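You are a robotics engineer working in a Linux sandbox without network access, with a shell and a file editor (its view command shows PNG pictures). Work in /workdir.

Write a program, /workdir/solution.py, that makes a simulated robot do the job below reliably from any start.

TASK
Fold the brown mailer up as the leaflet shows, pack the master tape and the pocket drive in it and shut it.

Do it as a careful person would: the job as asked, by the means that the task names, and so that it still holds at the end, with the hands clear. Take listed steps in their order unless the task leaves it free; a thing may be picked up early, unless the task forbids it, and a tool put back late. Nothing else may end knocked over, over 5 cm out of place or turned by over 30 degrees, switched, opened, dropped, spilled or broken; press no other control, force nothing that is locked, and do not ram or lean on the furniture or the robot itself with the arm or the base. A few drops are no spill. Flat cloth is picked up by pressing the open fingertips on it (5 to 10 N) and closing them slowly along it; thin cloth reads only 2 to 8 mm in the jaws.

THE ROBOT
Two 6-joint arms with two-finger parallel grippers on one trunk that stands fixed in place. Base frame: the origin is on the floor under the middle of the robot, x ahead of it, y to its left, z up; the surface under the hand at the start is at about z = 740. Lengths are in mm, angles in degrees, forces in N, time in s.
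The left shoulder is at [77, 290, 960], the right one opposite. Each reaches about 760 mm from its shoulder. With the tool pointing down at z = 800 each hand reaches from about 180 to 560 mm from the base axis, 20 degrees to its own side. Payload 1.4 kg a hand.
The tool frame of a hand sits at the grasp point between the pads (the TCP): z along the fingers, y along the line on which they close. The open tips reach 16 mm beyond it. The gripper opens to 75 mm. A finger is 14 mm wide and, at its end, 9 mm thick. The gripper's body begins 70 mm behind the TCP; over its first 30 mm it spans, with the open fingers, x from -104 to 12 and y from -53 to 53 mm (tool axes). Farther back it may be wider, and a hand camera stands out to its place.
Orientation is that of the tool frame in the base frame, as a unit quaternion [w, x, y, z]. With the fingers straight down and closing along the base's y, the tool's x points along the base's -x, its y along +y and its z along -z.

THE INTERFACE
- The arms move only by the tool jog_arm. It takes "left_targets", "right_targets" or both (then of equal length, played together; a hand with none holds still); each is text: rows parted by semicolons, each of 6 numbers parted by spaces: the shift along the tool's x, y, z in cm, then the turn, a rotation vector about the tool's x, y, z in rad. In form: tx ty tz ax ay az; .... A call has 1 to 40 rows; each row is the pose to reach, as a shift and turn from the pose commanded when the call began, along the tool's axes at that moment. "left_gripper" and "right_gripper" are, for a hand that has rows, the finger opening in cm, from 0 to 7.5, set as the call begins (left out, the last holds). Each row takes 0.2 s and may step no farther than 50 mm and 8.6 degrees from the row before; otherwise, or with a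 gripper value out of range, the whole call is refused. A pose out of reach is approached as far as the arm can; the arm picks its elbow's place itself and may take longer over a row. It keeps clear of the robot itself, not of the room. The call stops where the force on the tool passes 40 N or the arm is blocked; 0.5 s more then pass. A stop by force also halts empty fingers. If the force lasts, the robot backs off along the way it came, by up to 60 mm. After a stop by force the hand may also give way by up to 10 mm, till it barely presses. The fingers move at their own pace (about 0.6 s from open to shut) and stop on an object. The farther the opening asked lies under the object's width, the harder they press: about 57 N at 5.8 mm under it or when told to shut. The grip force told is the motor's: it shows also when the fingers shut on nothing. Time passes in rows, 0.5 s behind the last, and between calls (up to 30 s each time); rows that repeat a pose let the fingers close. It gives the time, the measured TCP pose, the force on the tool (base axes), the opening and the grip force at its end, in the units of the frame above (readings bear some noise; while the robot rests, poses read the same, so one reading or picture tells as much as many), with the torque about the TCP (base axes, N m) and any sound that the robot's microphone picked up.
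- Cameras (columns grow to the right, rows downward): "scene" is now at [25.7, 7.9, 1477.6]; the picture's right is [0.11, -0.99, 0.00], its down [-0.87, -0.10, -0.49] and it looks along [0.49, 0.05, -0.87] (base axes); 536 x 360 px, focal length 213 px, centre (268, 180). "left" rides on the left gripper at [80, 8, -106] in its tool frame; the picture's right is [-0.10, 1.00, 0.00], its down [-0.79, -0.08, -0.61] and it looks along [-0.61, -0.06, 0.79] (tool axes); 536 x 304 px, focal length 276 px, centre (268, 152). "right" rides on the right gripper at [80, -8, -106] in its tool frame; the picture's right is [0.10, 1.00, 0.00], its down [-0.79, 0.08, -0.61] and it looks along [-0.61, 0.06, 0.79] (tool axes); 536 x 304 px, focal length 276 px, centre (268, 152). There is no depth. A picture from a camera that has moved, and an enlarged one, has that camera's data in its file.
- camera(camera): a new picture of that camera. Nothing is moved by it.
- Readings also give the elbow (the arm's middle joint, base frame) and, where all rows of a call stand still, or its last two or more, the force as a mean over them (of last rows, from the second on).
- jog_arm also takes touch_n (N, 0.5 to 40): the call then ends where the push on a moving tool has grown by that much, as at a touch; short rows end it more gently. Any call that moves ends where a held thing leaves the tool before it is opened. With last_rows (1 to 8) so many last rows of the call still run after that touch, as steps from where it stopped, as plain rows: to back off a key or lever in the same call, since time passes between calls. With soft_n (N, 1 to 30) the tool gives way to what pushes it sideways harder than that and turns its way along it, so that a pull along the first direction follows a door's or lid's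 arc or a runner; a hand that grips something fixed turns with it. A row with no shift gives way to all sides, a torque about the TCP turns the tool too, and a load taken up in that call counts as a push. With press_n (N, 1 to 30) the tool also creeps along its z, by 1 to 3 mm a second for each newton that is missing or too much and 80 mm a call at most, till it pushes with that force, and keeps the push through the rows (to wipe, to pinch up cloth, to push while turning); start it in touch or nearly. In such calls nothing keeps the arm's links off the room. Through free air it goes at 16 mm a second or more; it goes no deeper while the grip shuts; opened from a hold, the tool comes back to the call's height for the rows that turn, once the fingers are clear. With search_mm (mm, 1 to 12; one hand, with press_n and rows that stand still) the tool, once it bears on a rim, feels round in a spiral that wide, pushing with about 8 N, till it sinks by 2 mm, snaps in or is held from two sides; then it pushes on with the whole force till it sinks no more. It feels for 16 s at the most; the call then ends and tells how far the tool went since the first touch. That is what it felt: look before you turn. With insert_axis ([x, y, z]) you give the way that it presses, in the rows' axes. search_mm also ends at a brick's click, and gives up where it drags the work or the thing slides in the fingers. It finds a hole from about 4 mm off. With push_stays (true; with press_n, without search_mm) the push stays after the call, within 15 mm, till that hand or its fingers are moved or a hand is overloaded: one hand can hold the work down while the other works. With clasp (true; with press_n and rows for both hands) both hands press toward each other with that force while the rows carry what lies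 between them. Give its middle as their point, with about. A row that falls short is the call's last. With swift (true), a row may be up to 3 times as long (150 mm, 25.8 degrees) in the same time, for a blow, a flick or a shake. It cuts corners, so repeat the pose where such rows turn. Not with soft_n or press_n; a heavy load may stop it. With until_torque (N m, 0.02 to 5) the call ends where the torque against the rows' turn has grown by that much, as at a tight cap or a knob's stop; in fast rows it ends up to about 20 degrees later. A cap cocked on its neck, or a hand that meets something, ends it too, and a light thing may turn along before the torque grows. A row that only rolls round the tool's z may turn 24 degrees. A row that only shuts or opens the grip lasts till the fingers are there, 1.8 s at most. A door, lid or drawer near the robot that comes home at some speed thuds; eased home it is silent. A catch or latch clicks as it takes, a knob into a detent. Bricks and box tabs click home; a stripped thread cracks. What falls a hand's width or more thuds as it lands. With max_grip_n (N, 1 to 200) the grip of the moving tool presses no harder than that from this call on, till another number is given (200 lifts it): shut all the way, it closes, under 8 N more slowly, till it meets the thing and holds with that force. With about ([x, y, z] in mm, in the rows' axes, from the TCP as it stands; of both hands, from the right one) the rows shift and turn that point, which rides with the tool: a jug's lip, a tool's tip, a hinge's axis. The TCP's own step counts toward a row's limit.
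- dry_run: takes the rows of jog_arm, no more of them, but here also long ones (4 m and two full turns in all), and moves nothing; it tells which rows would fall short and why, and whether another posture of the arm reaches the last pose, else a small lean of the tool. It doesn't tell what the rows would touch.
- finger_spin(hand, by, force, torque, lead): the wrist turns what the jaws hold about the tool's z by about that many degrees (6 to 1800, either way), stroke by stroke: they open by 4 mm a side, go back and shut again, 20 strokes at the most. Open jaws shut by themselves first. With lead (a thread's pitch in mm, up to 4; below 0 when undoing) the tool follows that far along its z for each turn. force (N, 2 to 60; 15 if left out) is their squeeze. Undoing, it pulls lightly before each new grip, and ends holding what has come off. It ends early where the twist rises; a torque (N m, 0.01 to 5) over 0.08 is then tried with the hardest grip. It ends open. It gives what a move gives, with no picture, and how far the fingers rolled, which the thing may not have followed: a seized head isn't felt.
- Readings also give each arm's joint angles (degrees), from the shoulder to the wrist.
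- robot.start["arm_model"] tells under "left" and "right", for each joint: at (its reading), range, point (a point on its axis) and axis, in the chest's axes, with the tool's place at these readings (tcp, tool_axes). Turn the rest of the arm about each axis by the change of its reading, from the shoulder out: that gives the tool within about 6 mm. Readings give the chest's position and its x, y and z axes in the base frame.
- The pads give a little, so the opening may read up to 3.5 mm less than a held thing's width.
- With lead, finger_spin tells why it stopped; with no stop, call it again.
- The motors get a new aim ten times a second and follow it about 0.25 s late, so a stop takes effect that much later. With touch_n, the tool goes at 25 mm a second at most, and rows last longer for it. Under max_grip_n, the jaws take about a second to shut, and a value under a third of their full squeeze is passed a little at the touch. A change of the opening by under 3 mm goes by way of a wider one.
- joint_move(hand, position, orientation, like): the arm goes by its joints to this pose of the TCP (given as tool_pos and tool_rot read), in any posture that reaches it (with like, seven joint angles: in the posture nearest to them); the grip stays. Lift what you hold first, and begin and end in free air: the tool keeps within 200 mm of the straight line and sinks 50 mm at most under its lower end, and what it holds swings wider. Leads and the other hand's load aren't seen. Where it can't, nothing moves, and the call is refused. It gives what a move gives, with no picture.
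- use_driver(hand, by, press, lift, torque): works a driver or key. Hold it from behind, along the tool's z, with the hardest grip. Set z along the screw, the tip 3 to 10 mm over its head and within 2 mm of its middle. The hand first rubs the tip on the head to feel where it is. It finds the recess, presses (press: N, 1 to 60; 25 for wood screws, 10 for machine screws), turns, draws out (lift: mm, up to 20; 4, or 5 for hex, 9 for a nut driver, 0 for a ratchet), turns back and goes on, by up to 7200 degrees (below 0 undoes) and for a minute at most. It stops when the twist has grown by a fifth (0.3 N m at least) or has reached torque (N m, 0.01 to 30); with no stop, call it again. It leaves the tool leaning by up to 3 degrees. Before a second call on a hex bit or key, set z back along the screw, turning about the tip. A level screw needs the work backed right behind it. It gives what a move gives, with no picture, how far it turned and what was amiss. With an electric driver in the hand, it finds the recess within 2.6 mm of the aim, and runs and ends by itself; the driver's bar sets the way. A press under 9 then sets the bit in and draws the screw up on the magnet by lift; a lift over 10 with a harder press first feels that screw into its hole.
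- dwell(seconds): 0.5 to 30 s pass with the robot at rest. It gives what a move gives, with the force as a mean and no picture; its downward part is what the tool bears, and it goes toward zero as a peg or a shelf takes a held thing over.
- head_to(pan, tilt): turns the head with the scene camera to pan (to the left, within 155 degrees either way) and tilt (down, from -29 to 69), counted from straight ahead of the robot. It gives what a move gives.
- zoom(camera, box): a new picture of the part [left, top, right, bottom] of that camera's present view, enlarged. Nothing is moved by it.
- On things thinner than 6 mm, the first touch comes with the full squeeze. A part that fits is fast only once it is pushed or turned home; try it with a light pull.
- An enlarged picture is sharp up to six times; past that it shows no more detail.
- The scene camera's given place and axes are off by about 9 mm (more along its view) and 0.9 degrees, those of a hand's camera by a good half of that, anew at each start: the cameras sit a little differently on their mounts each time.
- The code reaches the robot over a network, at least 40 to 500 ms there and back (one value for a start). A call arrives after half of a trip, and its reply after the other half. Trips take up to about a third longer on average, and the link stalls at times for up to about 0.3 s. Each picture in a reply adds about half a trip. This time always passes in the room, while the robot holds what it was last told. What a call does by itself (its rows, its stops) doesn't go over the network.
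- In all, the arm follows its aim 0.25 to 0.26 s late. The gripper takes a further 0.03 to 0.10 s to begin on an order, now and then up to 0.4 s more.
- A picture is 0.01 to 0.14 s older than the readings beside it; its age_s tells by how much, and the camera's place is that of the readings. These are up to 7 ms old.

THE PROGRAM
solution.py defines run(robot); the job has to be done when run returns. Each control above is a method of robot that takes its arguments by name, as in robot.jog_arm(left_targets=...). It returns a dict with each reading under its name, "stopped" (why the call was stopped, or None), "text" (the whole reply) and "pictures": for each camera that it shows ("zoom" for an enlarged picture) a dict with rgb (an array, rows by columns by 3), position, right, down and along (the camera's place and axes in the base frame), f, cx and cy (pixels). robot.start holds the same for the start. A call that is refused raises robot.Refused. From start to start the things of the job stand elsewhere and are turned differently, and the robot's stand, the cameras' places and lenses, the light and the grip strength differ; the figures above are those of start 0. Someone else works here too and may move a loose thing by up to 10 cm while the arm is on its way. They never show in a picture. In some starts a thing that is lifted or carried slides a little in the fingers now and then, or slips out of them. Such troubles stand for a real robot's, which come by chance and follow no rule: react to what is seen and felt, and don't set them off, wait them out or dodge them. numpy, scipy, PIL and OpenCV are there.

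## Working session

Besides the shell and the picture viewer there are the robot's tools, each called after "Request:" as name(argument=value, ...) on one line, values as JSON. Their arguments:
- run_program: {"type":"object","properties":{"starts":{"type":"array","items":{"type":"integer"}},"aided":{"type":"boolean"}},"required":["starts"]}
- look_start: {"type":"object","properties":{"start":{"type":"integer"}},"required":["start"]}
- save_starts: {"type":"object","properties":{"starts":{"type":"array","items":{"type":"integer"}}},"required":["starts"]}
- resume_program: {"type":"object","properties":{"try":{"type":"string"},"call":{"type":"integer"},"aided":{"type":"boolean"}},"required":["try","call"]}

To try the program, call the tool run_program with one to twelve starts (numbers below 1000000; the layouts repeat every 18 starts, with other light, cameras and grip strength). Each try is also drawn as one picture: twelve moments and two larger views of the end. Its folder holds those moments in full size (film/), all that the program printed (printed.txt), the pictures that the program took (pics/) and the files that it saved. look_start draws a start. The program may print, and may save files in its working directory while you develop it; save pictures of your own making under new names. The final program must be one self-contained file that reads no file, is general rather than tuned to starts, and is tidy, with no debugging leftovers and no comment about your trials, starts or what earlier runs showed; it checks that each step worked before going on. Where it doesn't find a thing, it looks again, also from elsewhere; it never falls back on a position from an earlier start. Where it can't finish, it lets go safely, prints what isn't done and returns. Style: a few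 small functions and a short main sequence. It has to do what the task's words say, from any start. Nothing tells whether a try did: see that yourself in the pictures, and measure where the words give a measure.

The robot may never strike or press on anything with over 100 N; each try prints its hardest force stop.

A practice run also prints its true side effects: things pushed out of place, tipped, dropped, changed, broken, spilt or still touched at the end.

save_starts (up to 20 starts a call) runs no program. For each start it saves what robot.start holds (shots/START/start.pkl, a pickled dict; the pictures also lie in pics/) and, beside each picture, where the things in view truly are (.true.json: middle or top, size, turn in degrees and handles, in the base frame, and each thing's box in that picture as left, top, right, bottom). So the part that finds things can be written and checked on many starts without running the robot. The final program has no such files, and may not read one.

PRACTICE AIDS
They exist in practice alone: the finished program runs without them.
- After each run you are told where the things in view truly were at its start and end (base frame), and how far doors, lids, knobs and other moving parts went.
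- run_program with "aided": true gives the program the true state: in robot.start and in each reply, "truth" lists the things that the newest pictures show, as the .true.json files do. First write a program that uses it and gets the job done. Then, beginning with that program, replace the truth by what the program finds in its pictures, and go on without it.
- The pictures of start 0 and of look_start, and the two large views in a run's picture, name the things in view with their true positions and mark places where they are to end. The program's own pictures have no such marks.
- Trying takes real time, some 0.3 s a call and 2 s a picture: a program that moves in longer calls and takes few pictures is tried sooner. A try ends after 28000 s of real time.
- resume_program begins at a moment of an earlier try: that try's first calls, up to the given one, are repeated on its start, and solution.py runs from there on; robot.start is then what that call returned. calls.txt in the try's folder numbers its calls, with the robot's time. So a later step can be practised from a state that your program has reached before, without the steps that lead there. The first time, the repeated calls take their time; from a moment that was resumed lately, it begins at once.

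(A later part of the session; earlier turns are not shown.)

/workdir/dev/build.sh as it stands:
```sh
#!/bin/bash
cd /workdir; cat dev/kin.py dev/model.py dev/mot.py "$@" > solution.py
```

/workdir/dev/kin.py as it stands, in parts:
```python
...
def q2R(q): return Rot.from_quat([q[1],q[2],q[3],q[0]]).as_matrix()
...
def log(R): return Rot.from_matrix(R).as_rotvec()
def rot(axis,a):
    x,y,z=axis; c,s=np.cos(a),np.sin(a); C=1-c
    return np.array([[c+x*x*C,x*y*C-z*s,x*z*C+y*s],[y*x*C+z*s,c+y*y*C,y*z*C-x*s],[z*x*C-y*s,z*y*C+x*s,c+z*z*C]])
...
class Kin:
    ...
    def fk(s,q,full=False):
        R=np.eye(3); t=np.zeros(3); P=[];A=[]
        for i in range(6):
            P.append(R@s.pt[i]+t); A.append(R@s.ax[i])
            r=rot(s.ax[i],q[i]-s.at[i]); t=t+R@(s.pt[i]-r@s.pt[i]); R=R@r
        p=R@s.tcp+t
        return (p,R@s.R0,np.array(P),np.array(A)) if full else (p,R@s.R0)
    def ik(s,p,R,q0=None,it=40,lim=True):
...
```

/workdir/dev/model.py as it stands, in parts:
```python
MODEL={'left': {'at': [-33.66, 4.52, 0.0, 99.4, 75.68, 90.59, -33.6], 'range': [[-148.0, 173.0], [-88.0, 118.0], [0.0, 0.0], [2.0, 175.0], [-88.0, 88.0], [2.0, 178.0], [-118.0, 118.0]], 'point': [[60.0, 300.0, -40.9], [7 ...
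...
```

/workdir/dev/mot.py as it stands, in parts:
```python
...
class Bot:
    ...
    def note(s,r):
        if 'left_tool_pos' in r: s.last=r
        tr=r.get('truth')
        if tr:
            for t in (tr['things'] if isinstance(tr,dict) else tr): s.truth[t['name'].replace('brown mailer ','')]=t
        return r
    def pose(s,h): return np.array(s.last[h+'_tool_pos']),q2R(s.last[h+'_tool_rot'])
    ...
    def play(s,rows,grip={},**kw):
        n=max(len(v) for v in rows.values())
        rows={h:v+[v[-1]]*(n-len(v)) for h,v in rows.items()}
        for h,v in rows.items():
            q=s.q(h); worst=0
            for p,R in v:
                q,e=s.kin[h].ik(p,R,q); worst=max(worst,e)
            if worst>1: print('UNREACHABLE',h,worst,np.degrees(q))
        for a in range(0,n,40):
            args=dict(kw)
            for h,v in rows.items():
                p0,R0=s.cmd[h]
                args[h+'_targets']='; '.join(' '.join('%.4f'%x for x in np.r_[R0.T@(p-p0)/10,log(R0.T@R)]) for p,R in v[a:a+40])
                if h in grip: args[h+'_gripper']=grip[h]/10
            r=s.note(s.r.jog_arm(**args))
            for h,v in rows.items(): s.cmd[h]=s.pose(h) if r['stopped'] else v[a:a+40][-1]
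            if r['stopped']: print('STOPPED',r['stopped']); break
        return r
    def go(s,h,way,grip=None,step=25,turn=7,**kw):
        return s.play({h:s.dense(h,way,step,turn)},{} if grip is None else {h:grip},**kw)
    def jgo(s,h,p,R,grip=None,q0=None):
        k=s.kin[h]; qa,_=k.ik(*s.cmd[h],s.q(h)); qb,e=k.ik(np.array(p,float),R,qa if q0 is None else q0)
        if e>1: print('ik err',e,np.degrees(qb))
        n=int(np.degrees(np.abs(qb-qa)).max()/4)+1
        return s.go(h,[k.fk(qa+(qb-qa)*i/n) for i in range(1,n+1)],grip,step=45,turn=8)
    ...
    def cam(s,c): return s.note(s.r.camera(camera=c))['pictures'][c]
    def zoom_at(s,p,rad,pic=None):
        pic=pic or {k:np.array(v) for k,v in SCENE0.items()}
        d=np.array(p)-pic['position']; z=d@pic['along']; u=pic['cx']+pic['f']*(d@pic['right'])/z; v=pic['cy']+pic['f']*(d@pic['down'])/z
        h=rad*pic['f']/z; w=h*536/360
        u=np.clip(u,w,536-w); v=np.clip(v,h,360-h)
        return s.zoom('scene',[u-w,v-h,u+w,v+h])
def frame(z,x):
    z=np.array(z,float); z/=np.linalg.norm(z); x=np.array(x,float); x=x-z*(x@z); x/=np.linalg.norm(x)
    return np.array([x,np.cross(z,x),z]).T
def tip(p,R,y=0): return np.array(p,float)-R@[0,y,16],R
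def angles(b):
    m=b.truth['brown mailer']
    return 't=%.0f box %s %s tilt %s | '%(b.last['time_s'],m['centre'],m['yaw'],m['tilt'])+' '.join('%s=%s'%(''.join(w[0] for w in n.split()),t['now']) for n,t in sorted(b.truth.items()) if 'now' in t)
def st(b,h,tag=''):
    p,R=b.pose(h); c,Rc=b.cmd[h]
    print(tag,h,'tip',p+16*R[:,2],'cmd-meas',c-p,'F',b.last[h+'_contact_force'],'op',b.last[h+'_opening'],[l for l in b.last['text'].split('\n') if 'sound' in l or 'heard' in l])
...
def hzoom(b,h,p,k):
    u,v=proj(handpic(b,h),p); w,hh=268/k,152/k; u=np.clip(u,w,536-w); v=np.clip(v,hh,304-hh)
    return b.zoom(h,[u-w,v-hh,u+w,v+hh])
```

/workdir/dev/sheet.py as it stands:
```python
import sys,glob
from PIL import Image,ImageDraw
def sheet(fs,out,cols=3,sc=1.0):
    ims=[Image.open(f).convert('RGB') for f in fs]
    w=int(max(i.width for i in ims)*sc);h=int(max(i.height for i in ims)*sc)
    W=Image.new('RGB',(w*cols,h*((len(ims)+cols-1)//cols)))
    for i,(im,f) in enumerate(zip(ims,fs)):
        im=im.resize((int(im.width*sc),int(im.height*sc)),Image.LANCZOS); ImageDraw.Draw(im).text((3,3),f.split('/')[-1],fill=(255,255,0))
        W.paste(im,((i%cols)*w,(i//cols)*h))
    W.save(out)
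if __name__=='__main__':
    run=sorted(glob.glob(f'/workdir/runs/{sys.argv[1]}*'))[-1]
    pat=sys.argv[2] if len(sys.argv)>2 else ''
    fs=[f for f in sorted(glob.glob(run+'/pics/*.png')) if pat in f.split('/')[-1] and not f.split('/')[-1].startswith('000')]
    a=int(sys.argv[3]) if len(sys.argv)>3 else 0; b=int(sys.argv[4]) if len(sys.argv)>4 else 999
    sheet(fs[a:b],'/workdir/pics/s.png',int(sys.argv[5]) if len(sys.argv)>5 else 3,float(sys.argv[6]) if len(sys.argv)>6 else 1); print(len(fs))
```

View /workdir/pics/s.png

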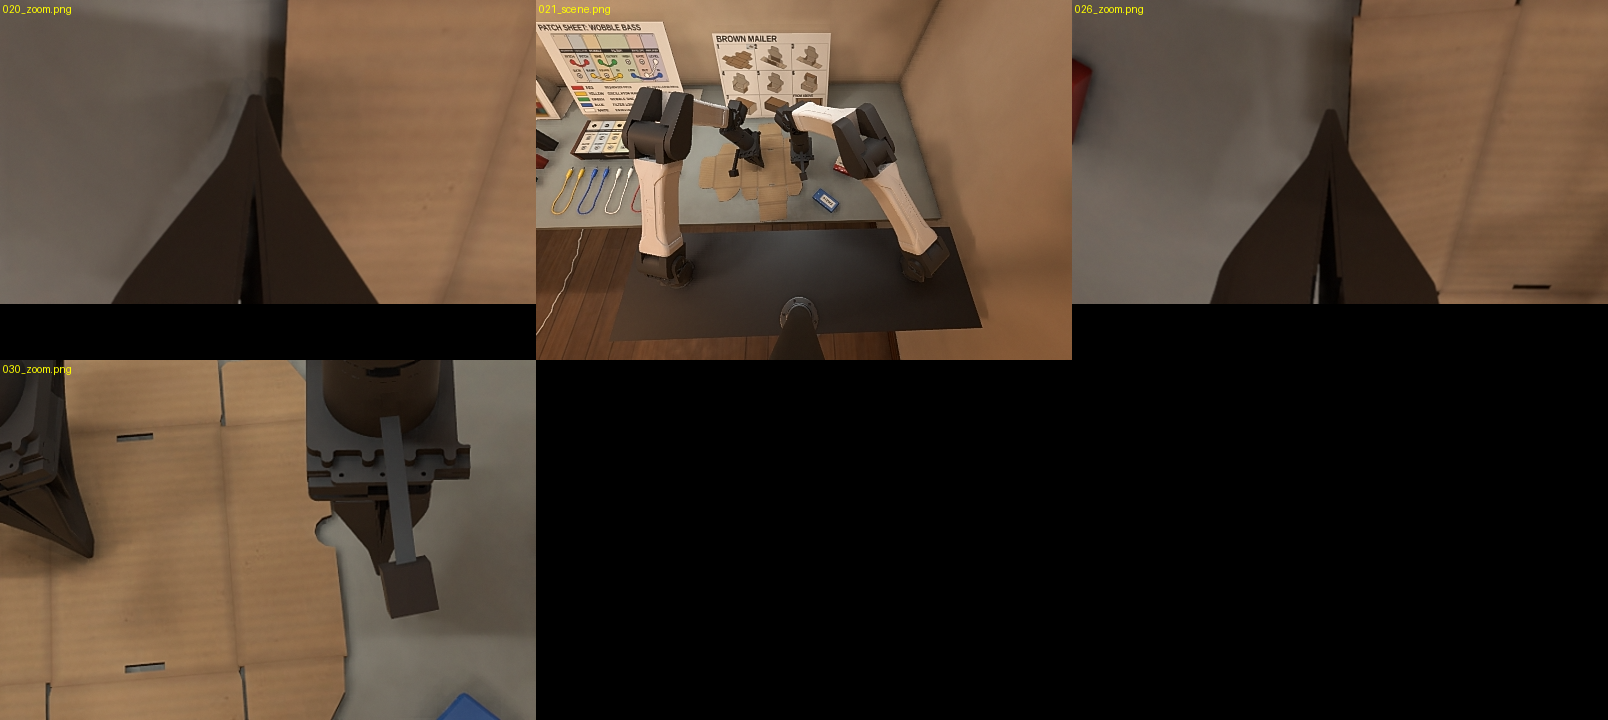

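```bash
cd /workdir; python3 - <<'EOF'
s=open('/workdir/dev/mot.py').read()
s=s.replace("""            if r['stopped']: print('STOPPED',r['stopped']); break
""","""            s.dump(r,args,{h:[[p.tolist(),R.tolist()] for p,R in v[a:a+40]] for h,v in rows.items()})
            if r['stopped']: print('STOPPED',r['stopped']); break
""").replace("    def go(s,","""    def dump(s,r,args,rows):
        import json
        with open('log.jsonl','a') as f: f.write(json.dumps(dict(args=args,rows=rows,cmd={h:[c[0].tolist(),c[1].tolist()] for h,c in s.cmd.items()},r={k:v for k,v in r.items() if k not in('pictures',)}))+'\\n')
    def go(s,""")
open('/workdir/dev/mot.py','w').write(s)
EOF
cat > dev/e7.py <<'EOF'
def run(robot):
    b=Bot(robot)
    B=rot(Z,np.radians(4.4)); o=np.array([436,99,740.])
    W=lambda x,y,z: o+B@[x,y,z]
    RL=frame(B@[0,-0.9,-1],-X)
    RR=frame(B@[0,0,-1],-X)
    T=lambda y,z,R=RR: tip(W(-45,y,z),R,5)
    b.jgo('left',*tip(W(-30,-25,50),RL),0); b.go('left',[tip(W(-30,-25,10),RL),tip(W(-30,-25,-45),RL)],step=15); st(b,'left')
    b.jgo('right',*T(-128,30),0)
    b.go('right',[T(-128,-4),T(-128,-4),T(-110,-4),T(-80,-4)],step=15); b.cam('scene')
    def rep(tag):
        p,R=b.pose('right'); print(tag,'finger',B.T@(p+R@[0,5,16]-o),'lag',B.T@(b.cmd['right'][0]-p),b.last['right_contact_force'],angles(b)[:60])
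    rep(0)
    for a in (0,10,20,30,45,60,75,90):
        r=np.radians(a); e=np.array([-np.cos(r),np.sin(r)]); n=np.array([np.sin(r),np.cos(r)])
        c=np.array([-49,1.5])+e*(61-28+a/9)+n*17
        b.go('right',[T(c[0],c[1])],step=6); rep(a)
        if a in (30,60,90): hzoom(b,'right',b.pose('right')[0],1.5)
    b.go('right',[T(-60,45),T(-125,45)],step=15); rep('away')
    b.note(robot.dwell(seconds=2)); rep('away')
    b.zoom_at(W(0,-60,0),105)
EOF
dev/build.sh dev/e7.py
```

```text
(no output)
```

Request:
run_program(starts=[7], aided=true)

```text
start 7: the program ran to its end; ended at 27 s after 19 calls; force stops 0; side effects: mailer is still touched; picture: runs/013_start7/film.png
truly, at the start (base frame, mm): brown mailer middle [436.0, 99.0, 742.0], turned 4.0 degrees; master tape middle [427.0, -185.0, 748.0], turned 63.0 degrees; brown mailer inside top [436.0, 103.0, 743.0], turned 4.0 degrees; pocket drive middle [292.0, -99.0, 748.0], turned -133.0 degrees; green synth lead middle [328.0, 462.0, 743.0]; red synth lead middle [328.0, 551.0, 743.0]; brown mailer left front ear middle [340.0, 11.0, 742.0], turned to -0.0 degrees (shut 90.0, open 0.0); green plug middle [423.0, 483.0, 746.0], turned -90.0 degrees; green plug middle [423.0, 441.0, 746.0], turned -90.0 degrees; red plug middle [423.0, 530.0, 746.0], turned -90.0 degrees; red plug middle [423.0, 572.0, 746.0], turned -90.0 degrees; brown mailer tuck flap middle [418.0, 337.0, 741.0], turned to 0.0 degrees (shut 90.0, open 0.0); brown mailer front wall middle [442.0, 18.0, 742.0], turned to -0.0 degrees (shut 90.0, open 0.0); white plug middle [424.0, 619.0, 746.0], turned -90.0 degrees; brown mailer left wall top middle [289.0, 88.0, 742.0], turned to -0.0 degrees (shut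 90.0, open 0.0); brown mailer left lid wing middle [330.0, 254.0, 742.0], turned to -0.0 degrees (shut 90.0, open 0.0)
truly, at the end (base frame, mm): brown mailer middle [445.0, 84.0, 741.0], turned 5.0 degrees; master tape middle [427.0, -185.0, 748.0], turned 63.0 degrees; brown mailer inside top [445.0, 88.0, 743.0], turned 5.0 degrees; pocket drive middle [292.0, -99.0, 748.0], turned -133.0 degrees; brown mailer front wall middle [452.0, 2.0, 741.0], turned to 0.0 degrees (shut 90.0, open 0.0); brown mailer left front ear middle [350.0, -5.0, 742.0], turned to 0.4 degrees (shut 90.0, open 0.0); brown mailer left outer wall middle [332.0, 74.0, 742.0], turned to 0.3 degrees (shut 90.0, open 0.0); brown mailer back wall middle [438.0, 166.0, 742.0], turned to 0.1 degrees (shut 90.0, open 0.0); brown mailer left back ear middle [336.0, 155.0, 742.0], turned to 0.3 degrees (shut 90.0, open 0.0); brown mailer left wall top middle [298.0, 71.0, 742.0], turned to -0.0 degrees (shut 90.0, open 0.0); brown mailer right outer wall middle [559.0, 93.0, 742.0], turned to 0.5 degrees (shut 90.0, open 0.0); brown mailer right front ear middle [554.0, 12.0, 742.0], turned to 0.2 degrees (shut 90.0, open 0.0); brown mailer left inner wall middle [265.0, 69.0, 742.0], turned to -0.0 degrees (shut 90.0, open 0.0); brown mailer right back ear middle [541.0, 172.0, 742.0], turned to 0.2 degrees (shut 90.0, open 0.0); brown mailer lid middle [432.0, 246.0, 742.0], turned to -0.1 degrees (shut 90.0, open 0.0); brown mailer right wall top middle [593.0, 96.0, 742.0], turned to -0.1 degrees (shut 90.0, open 0.0)
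truly, parts that move: brown mailer left front ear turns from 90 (shut) to 0 (open) degrees: -0 at the start, -0 to 0.4 on the way, 0.4 at the end; brown mailer tuck flap turns from 90 (shut) to 0 (open) degrees: 0 at the start, 0 to 0 on the way, 0 at the end; brown mailer front wall turns from 90 (shut) to 0 (open) degrees: -0 at the start, -0 to 0.3 on the way, 0 at the end; brown mailer left wall top turns from 90 (shut) to 0 (open) degrees: -0 at the start, -0 to -0 on the way, -0 at the end; brown mailer left lid wing turns from 90 (shut) to 0 (open) degrees: -0 at the start, -0 to -0 on the way, 0 at the end; brown mailer left outer wall turns from 90 (shut) to 0 (open) degrees: -0 at the start, -0 to 0.3 on the way, 0.3 at the end; brown mailer back wall turns from 90 (shut) to 0 (open) degrees: -0 at the start, -0 to 0.1 on the way, 0.1 at the end; brown mailer left back ear turns from 90 (shut) to 0 (open) degrees: -0 at the start, -0 to 0.3 on the way, 0.3 at the end
 left tip [417.7  57.9 744.6] cmd-meas [ -9.9  12.2 -47.9] F [-2.9, 5.0, 17.5] op 0.0 []
0 finger [ -43.8 -100.1    4.4] lag [-1.4 19.1 -8.7] [-7.1, -9.5, 4.6] t=11 box [445.0, 84.0, 741.0] 5.0 tilt 0 | bw=0.1 fw=0.0 lbe
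0 finger [-45.2 -87.   13.6] lag [0.1 4.7 4.8] [-0.6, -1.2, -0.5] t=13 box [445.0, 84.0, 741.0] 5.0 tilt 0 | bw=0.1 fw=0.0 lbe
10 finger [-44.6 -83.5  18.3] lag [-0.4  3.6  5.8] [-0.3, 0.2, -0.7] t=14 box [445.0, 84.0, 741.0] 5.0 tilt 0 | bw=0.1 fw=0.0 lbe
20 finger [-43.6 -79.4  25.8] lag [-1.4  2.9  3.6] [0.7, -0.2, -0.2] t=15 box [445.0, 84.0, 741.0] 5.0 tilt 0 | bw=0.1 fw=0.0 lbe
30 finger [-43.6 -74.3  32.9] lag [-1.3  2.2  1.5] [-1.0, -1.1, -1.4] t=16 box [445.0, 84.0, 741.0] 5.0 tilt 0 | bw=0.1 fw=0.0 lbe
45 finger [-41.5 -65.4  42. ] lag [-3.4  1.4 -1.6] [-3.1, -2.0, 1.0] t=18 box [445.0, 84.0, 741.0] 5.0 tilt 0 | bw=0.1 fw=0.0 lbe
60 finger [-42.4 -55.9  45.9] lag [-2.5  1.7 -1.5] [-3.2, -2.9, 0.0] t=19 box [445.0, 84.0, 741.0] 5.0 tilt 0 | bw=0.1 fw=0.0 lbe
75 finger [-42.8 -44.6  47.7] lag [-2.1  1.3 -1.9] [-3.5, -2.8, -0.5] t=20 box [445.0, 84.0, 741.0] 5.0 tilt 0 | bw=0.1 fw=0.0 lbe
90 finger [-43.8 -34.3  46. ] lag [-1.1  2.1 -1.5] [-8.6, -8.3, -0.3] t=22 box [445.0, 84.0, 741.0] 5.0 tilt 0 | bw=0.1 fw=0.0 lbe
away finger [ -45.7 -126.4   42.6] lag [0.7 1.2 2.3] [2.8, 2.3, -0.9] t=24 box [445.0, 84.0, 741.0] 5.0 tilt 0 | bw=0.1 fw=0.0 lbe
away finger [ -45.8 -126.5   42.4] lag [0.8 1.3 2.5] [1.3, 2.1, -0.2] t=27 box [445.0, 84.0, 741.0] 5.0 tilt 0 | bw=0.1 fw=0.0 lbe
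```

```bash
cd /workdir; python3 dev/sheet.py 013 "" 0 99 3;  cat runs/013*/printed.txt | cut -c1-200; ls runs/013*
```

```text
5
 left tip [417.7  57.9 744.6] cmd-meas [ -9.9  12.2 -47.9] F [-2.9, 5.0, 17.5] op 0.0 []
0 finger [ -43.8 -100.1    4.4] lag [-1.4 19.1 -8.7] [-7.1, -9.5, 4.6] t=11 box [445.0, 84.0, 741.0] 5.0 tilt 0 | bw=0.1 fw=0.0 lbe
0 finger [-45.2 -87.   13.6] lag [0.1 4.7 4.8] [-0.6, -1.2, -0.5] t=13 box [445.0, 84.0, 741.0] 5.0 tilt 0 | bw=0.1 fw=0.0 lbe
10 finger [-44.6 -83.5  18.3] lag [-0.4  3.6  5.8] [-0.3, 0.2, -0.7] t=14 box [445.0, 84.0, 741.0] 5.0 tilt 0 | bw=0.1 fw=0.0 lbe
20 finger [-43.6 -79.4  25.8] lag [-1.4  2.9  3.6] [0.7, -0.2, -0.2] t=15 box [445.0, 84.0, 741.0] 5.0 tilt 0 | bw=0.1 fw=0.0 lbe
30 finger [-43.6 -74.3  32.9] lag [-1.3  2.2  1.5] [-1.0, -1.1, -1.4] t=16 box [445.0, 84.0, 741.0] 5.0 tilt 0 | bw=0.1 fw=0.0 lbe
45 finger [-41.5 -65.4  42. ] lag [-3.4  1.4 -1.6] [-3.1, -2.0, 1.0] t=18 box [445.0, 84.0, 741.0] 5.0 tilt 0 | bw=0.1 fw=0.0 lbe
60 finger [-42.4 -55.9  45.9] lag [-2.5  1.7 -1.5] [-3.2, -2.9, 0.0] t=19 box [445.0, 84.0, 741.0] 5.0 tilt 0 | bw=0.1 fw=0.0 lbe
75 finger [-42.8 -44.6  47.7] lag [-2.1  1.3 -1.9] [-3.5, -2.8, -0.5] t=20 box [445.0, 84.0, 741.0] 5.0 tilt 0 | bw=0.1 fw=0.0 lbe
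90 finger [-43.8 -34.3  46. ] lag [-1.1  2.1 -1.5] [-8.6, -8.3, -0.3] t=22 box [445.0, 84.0, 741.0] 5.0 tilt 0 | bw=0.1 fw=0.0 lbe
away finger [ -45.7 -126.4   42.6] lag [0.7 1.2 2.3] [2.8, 2.3, -0.9] t=24 box [445.0, 84.0, 741.0] 5.0 tilt 0 | bw=0.1 fw=0.0 lbe
away finger [ -45.8 -126.5   42.4] lag [0.8 1.3 2.5] [1.3, 2.1, -0.2] t=27 box [445.0, 84.0, 741.0] 5.0 tilt 0 | bw=0.1 fw=0.0 lbe
calls.txt
film
film.png
log.jsonl
pics
printed.txt
solution.py
```

View /workdir/pics/s.png

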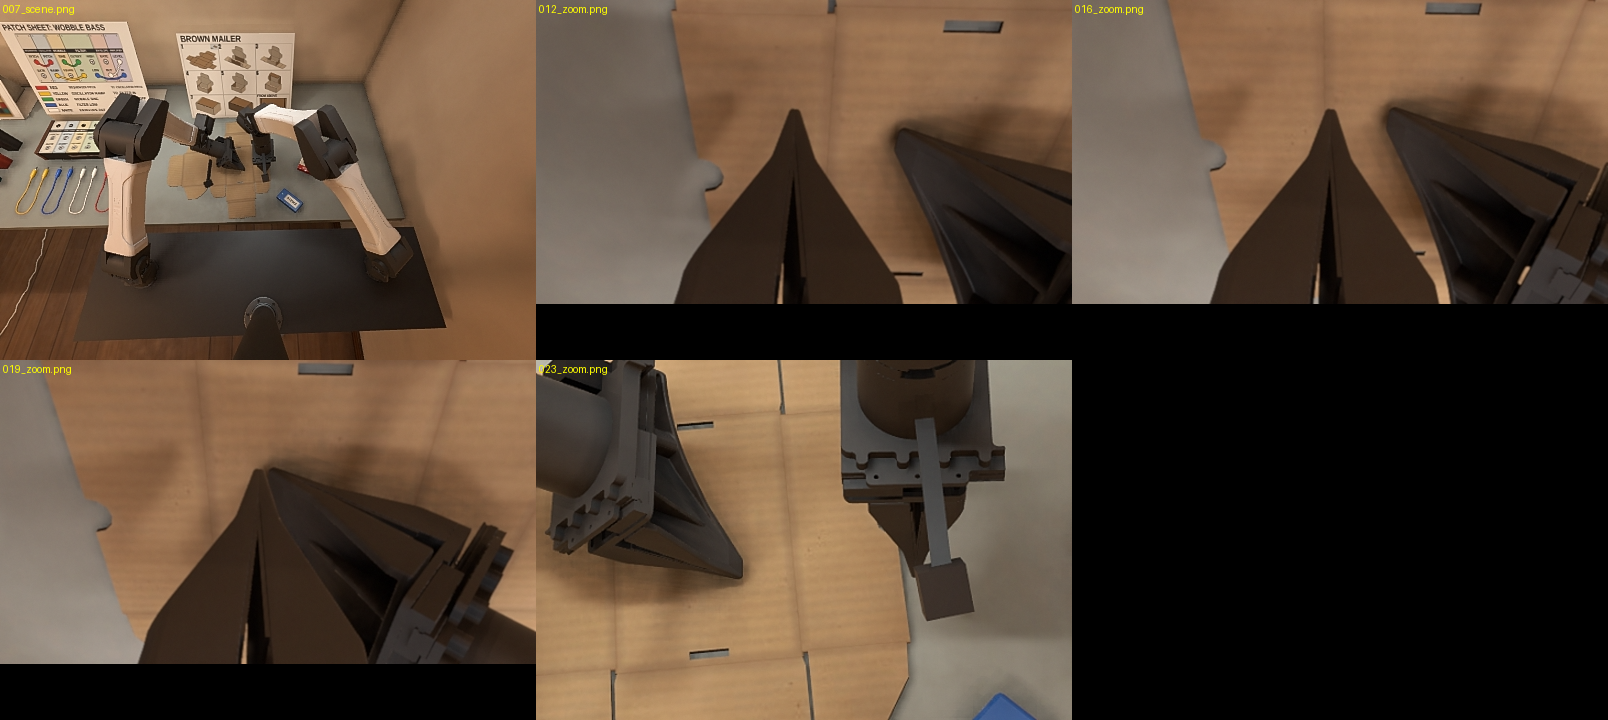

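```bash
cd /workdir; cat > dev/t4.py <<'EOF'
import json,sys,glob; sys.path.insert(0,'dev')
from kin import *
from model import MODEL
np.set_printoptions(precision=2,suppress=True,linewidth=200)
K={h:Kin(MODEL[h]) for h in MODEL}
for l in open(glob.glob(f'runs/{sys.argv[1]}*/log.jsonl')[0]):
    d=json.loads(l); r=d['r']
    for h in d['rows']:
        k=K[h]; qm=np.radians(r[h+'_joint angles'])[J]
        q,_=k.ik(np.array(r[h+'_tool_pos']),q2R(r[h+'_tool_rot']),qm); qc,_=k.ik(np.array(d['cmd'][h][0]),np.array(d['cmd'][h][1]),qm)
        p,R,P,A=k.fk(qm,True); Jm=np.vstack([np.cross(A,p-P).T/1000,A.T])
        tau=-Jm.T@np.r_[r[h+'_contact_force'],r[h+'_wrist_torque']]
        print(h[0],'q',np.degrees(qm).round(0),'dq',np.degrees(qc-q),'tau',tau)
EOF
python3 dev/t4.py 013
```

```text
l q [ 15.  39. 106.  18.  51.  22.] dq [-0.01  0.43 -0.35 -0.09 -0.3   0.06] tau [ 0.49  0.01  0.57  0.31 -0.28 -0.07]
l q [ 14.  50. 104.   6.  43.  24.] dq [ 1.05  4.14  1.14 -2.59  8.22 -1.7 ] tau [ 1.14  5.8   1.56 -0.42  1.94 -0.51]
r q [34. 53. 72. 55. 90. 34.] dq [ 0.38 -0.1   0.46 -0.52  0.38  0.49] tau [-0.16  0.12 -0.53 -0.62  0.08  0.04]
r q [38. 62. 61. 59. 93. 38.] dq [ 1.03  0.87  0.25 -3.33 -2.64  1.32] tau [ 1.15 -0.28 -2.77 -2.91 -0.47  0.43]
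r q [39. 61. 60. 59. 91. 39.] dq [ 0.18 -0.77  0.32 -0.44 -0.75  0.4 ] tau [ 0.19 -0.45 -0.49 -0.28 -0.14  0.08]
r q [39. 61. 59. 60. 91. 39.] dq [ 0.12 -0.73  0.04  0.11 -0.71  0.23] tau [-0.19 -0.33 -0.19 -0.01 -0.02  0.02]
r q [39. 61. 58. 62. 91. 39.] dq [ 0.13 -0.47  0.09  0.12 -0.68  0.24] tau [ 0.26  0.01  0.11  0.13 -0.17  0.04]
r q [40. 61. 56. 63. 91. 40.] dq [ 0.04 -0.05 -0.17  0.21 -0.73  0.15] tau [ 0.03 -0.83 -0.69 -0.26 -0.16  0.08]
r q [41. 62. 52. 66. 91. 40.] dq [ 0.15  0.01  0.46 -0.1  -0.62  0.27] tau [-0.3  -0.16 -0.84 -0.93  0.06  0.06]
r q [42. 64. 48. 68. 91. 41.] dq [ 0.14  0.18  0.1  -0.   -0.55  0.14] tau [-0.1  -0.66 -1.16 -1.02 -0.04  0.14]
r q [42. 66. 42. 71. 91. 42.] dq [ 0.04  0.35 -0.15  0.15 -0.63  0.16] tau [-0.25 -0.89 -1.24 -1.02 -0.01  0.1 ]
r q [44. 70. 36. 74. 91. 43.] dq [ 0.05  0.38 -0.33 -0.03 -0.65  0.05] tau [-0.28 -1.98 -2.99 -2.81 -0.04  0.35]
r q [35. 53. 70. 58. 91. 35.] dq [-0.18 -0.27 -0.03 -0.06 -0.72 -0.18] tau [-0.02  0.19  0.96  0.88 -0.04 -0.12]
```

```bash
cd /workdir; cat > solution.py <<'EOF'
import time
def run(robot):
    t=time.time(); robot.dwell(seconds=10); print(t%10000, time.time()-t)
EOF
```

```text
(no output)
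```

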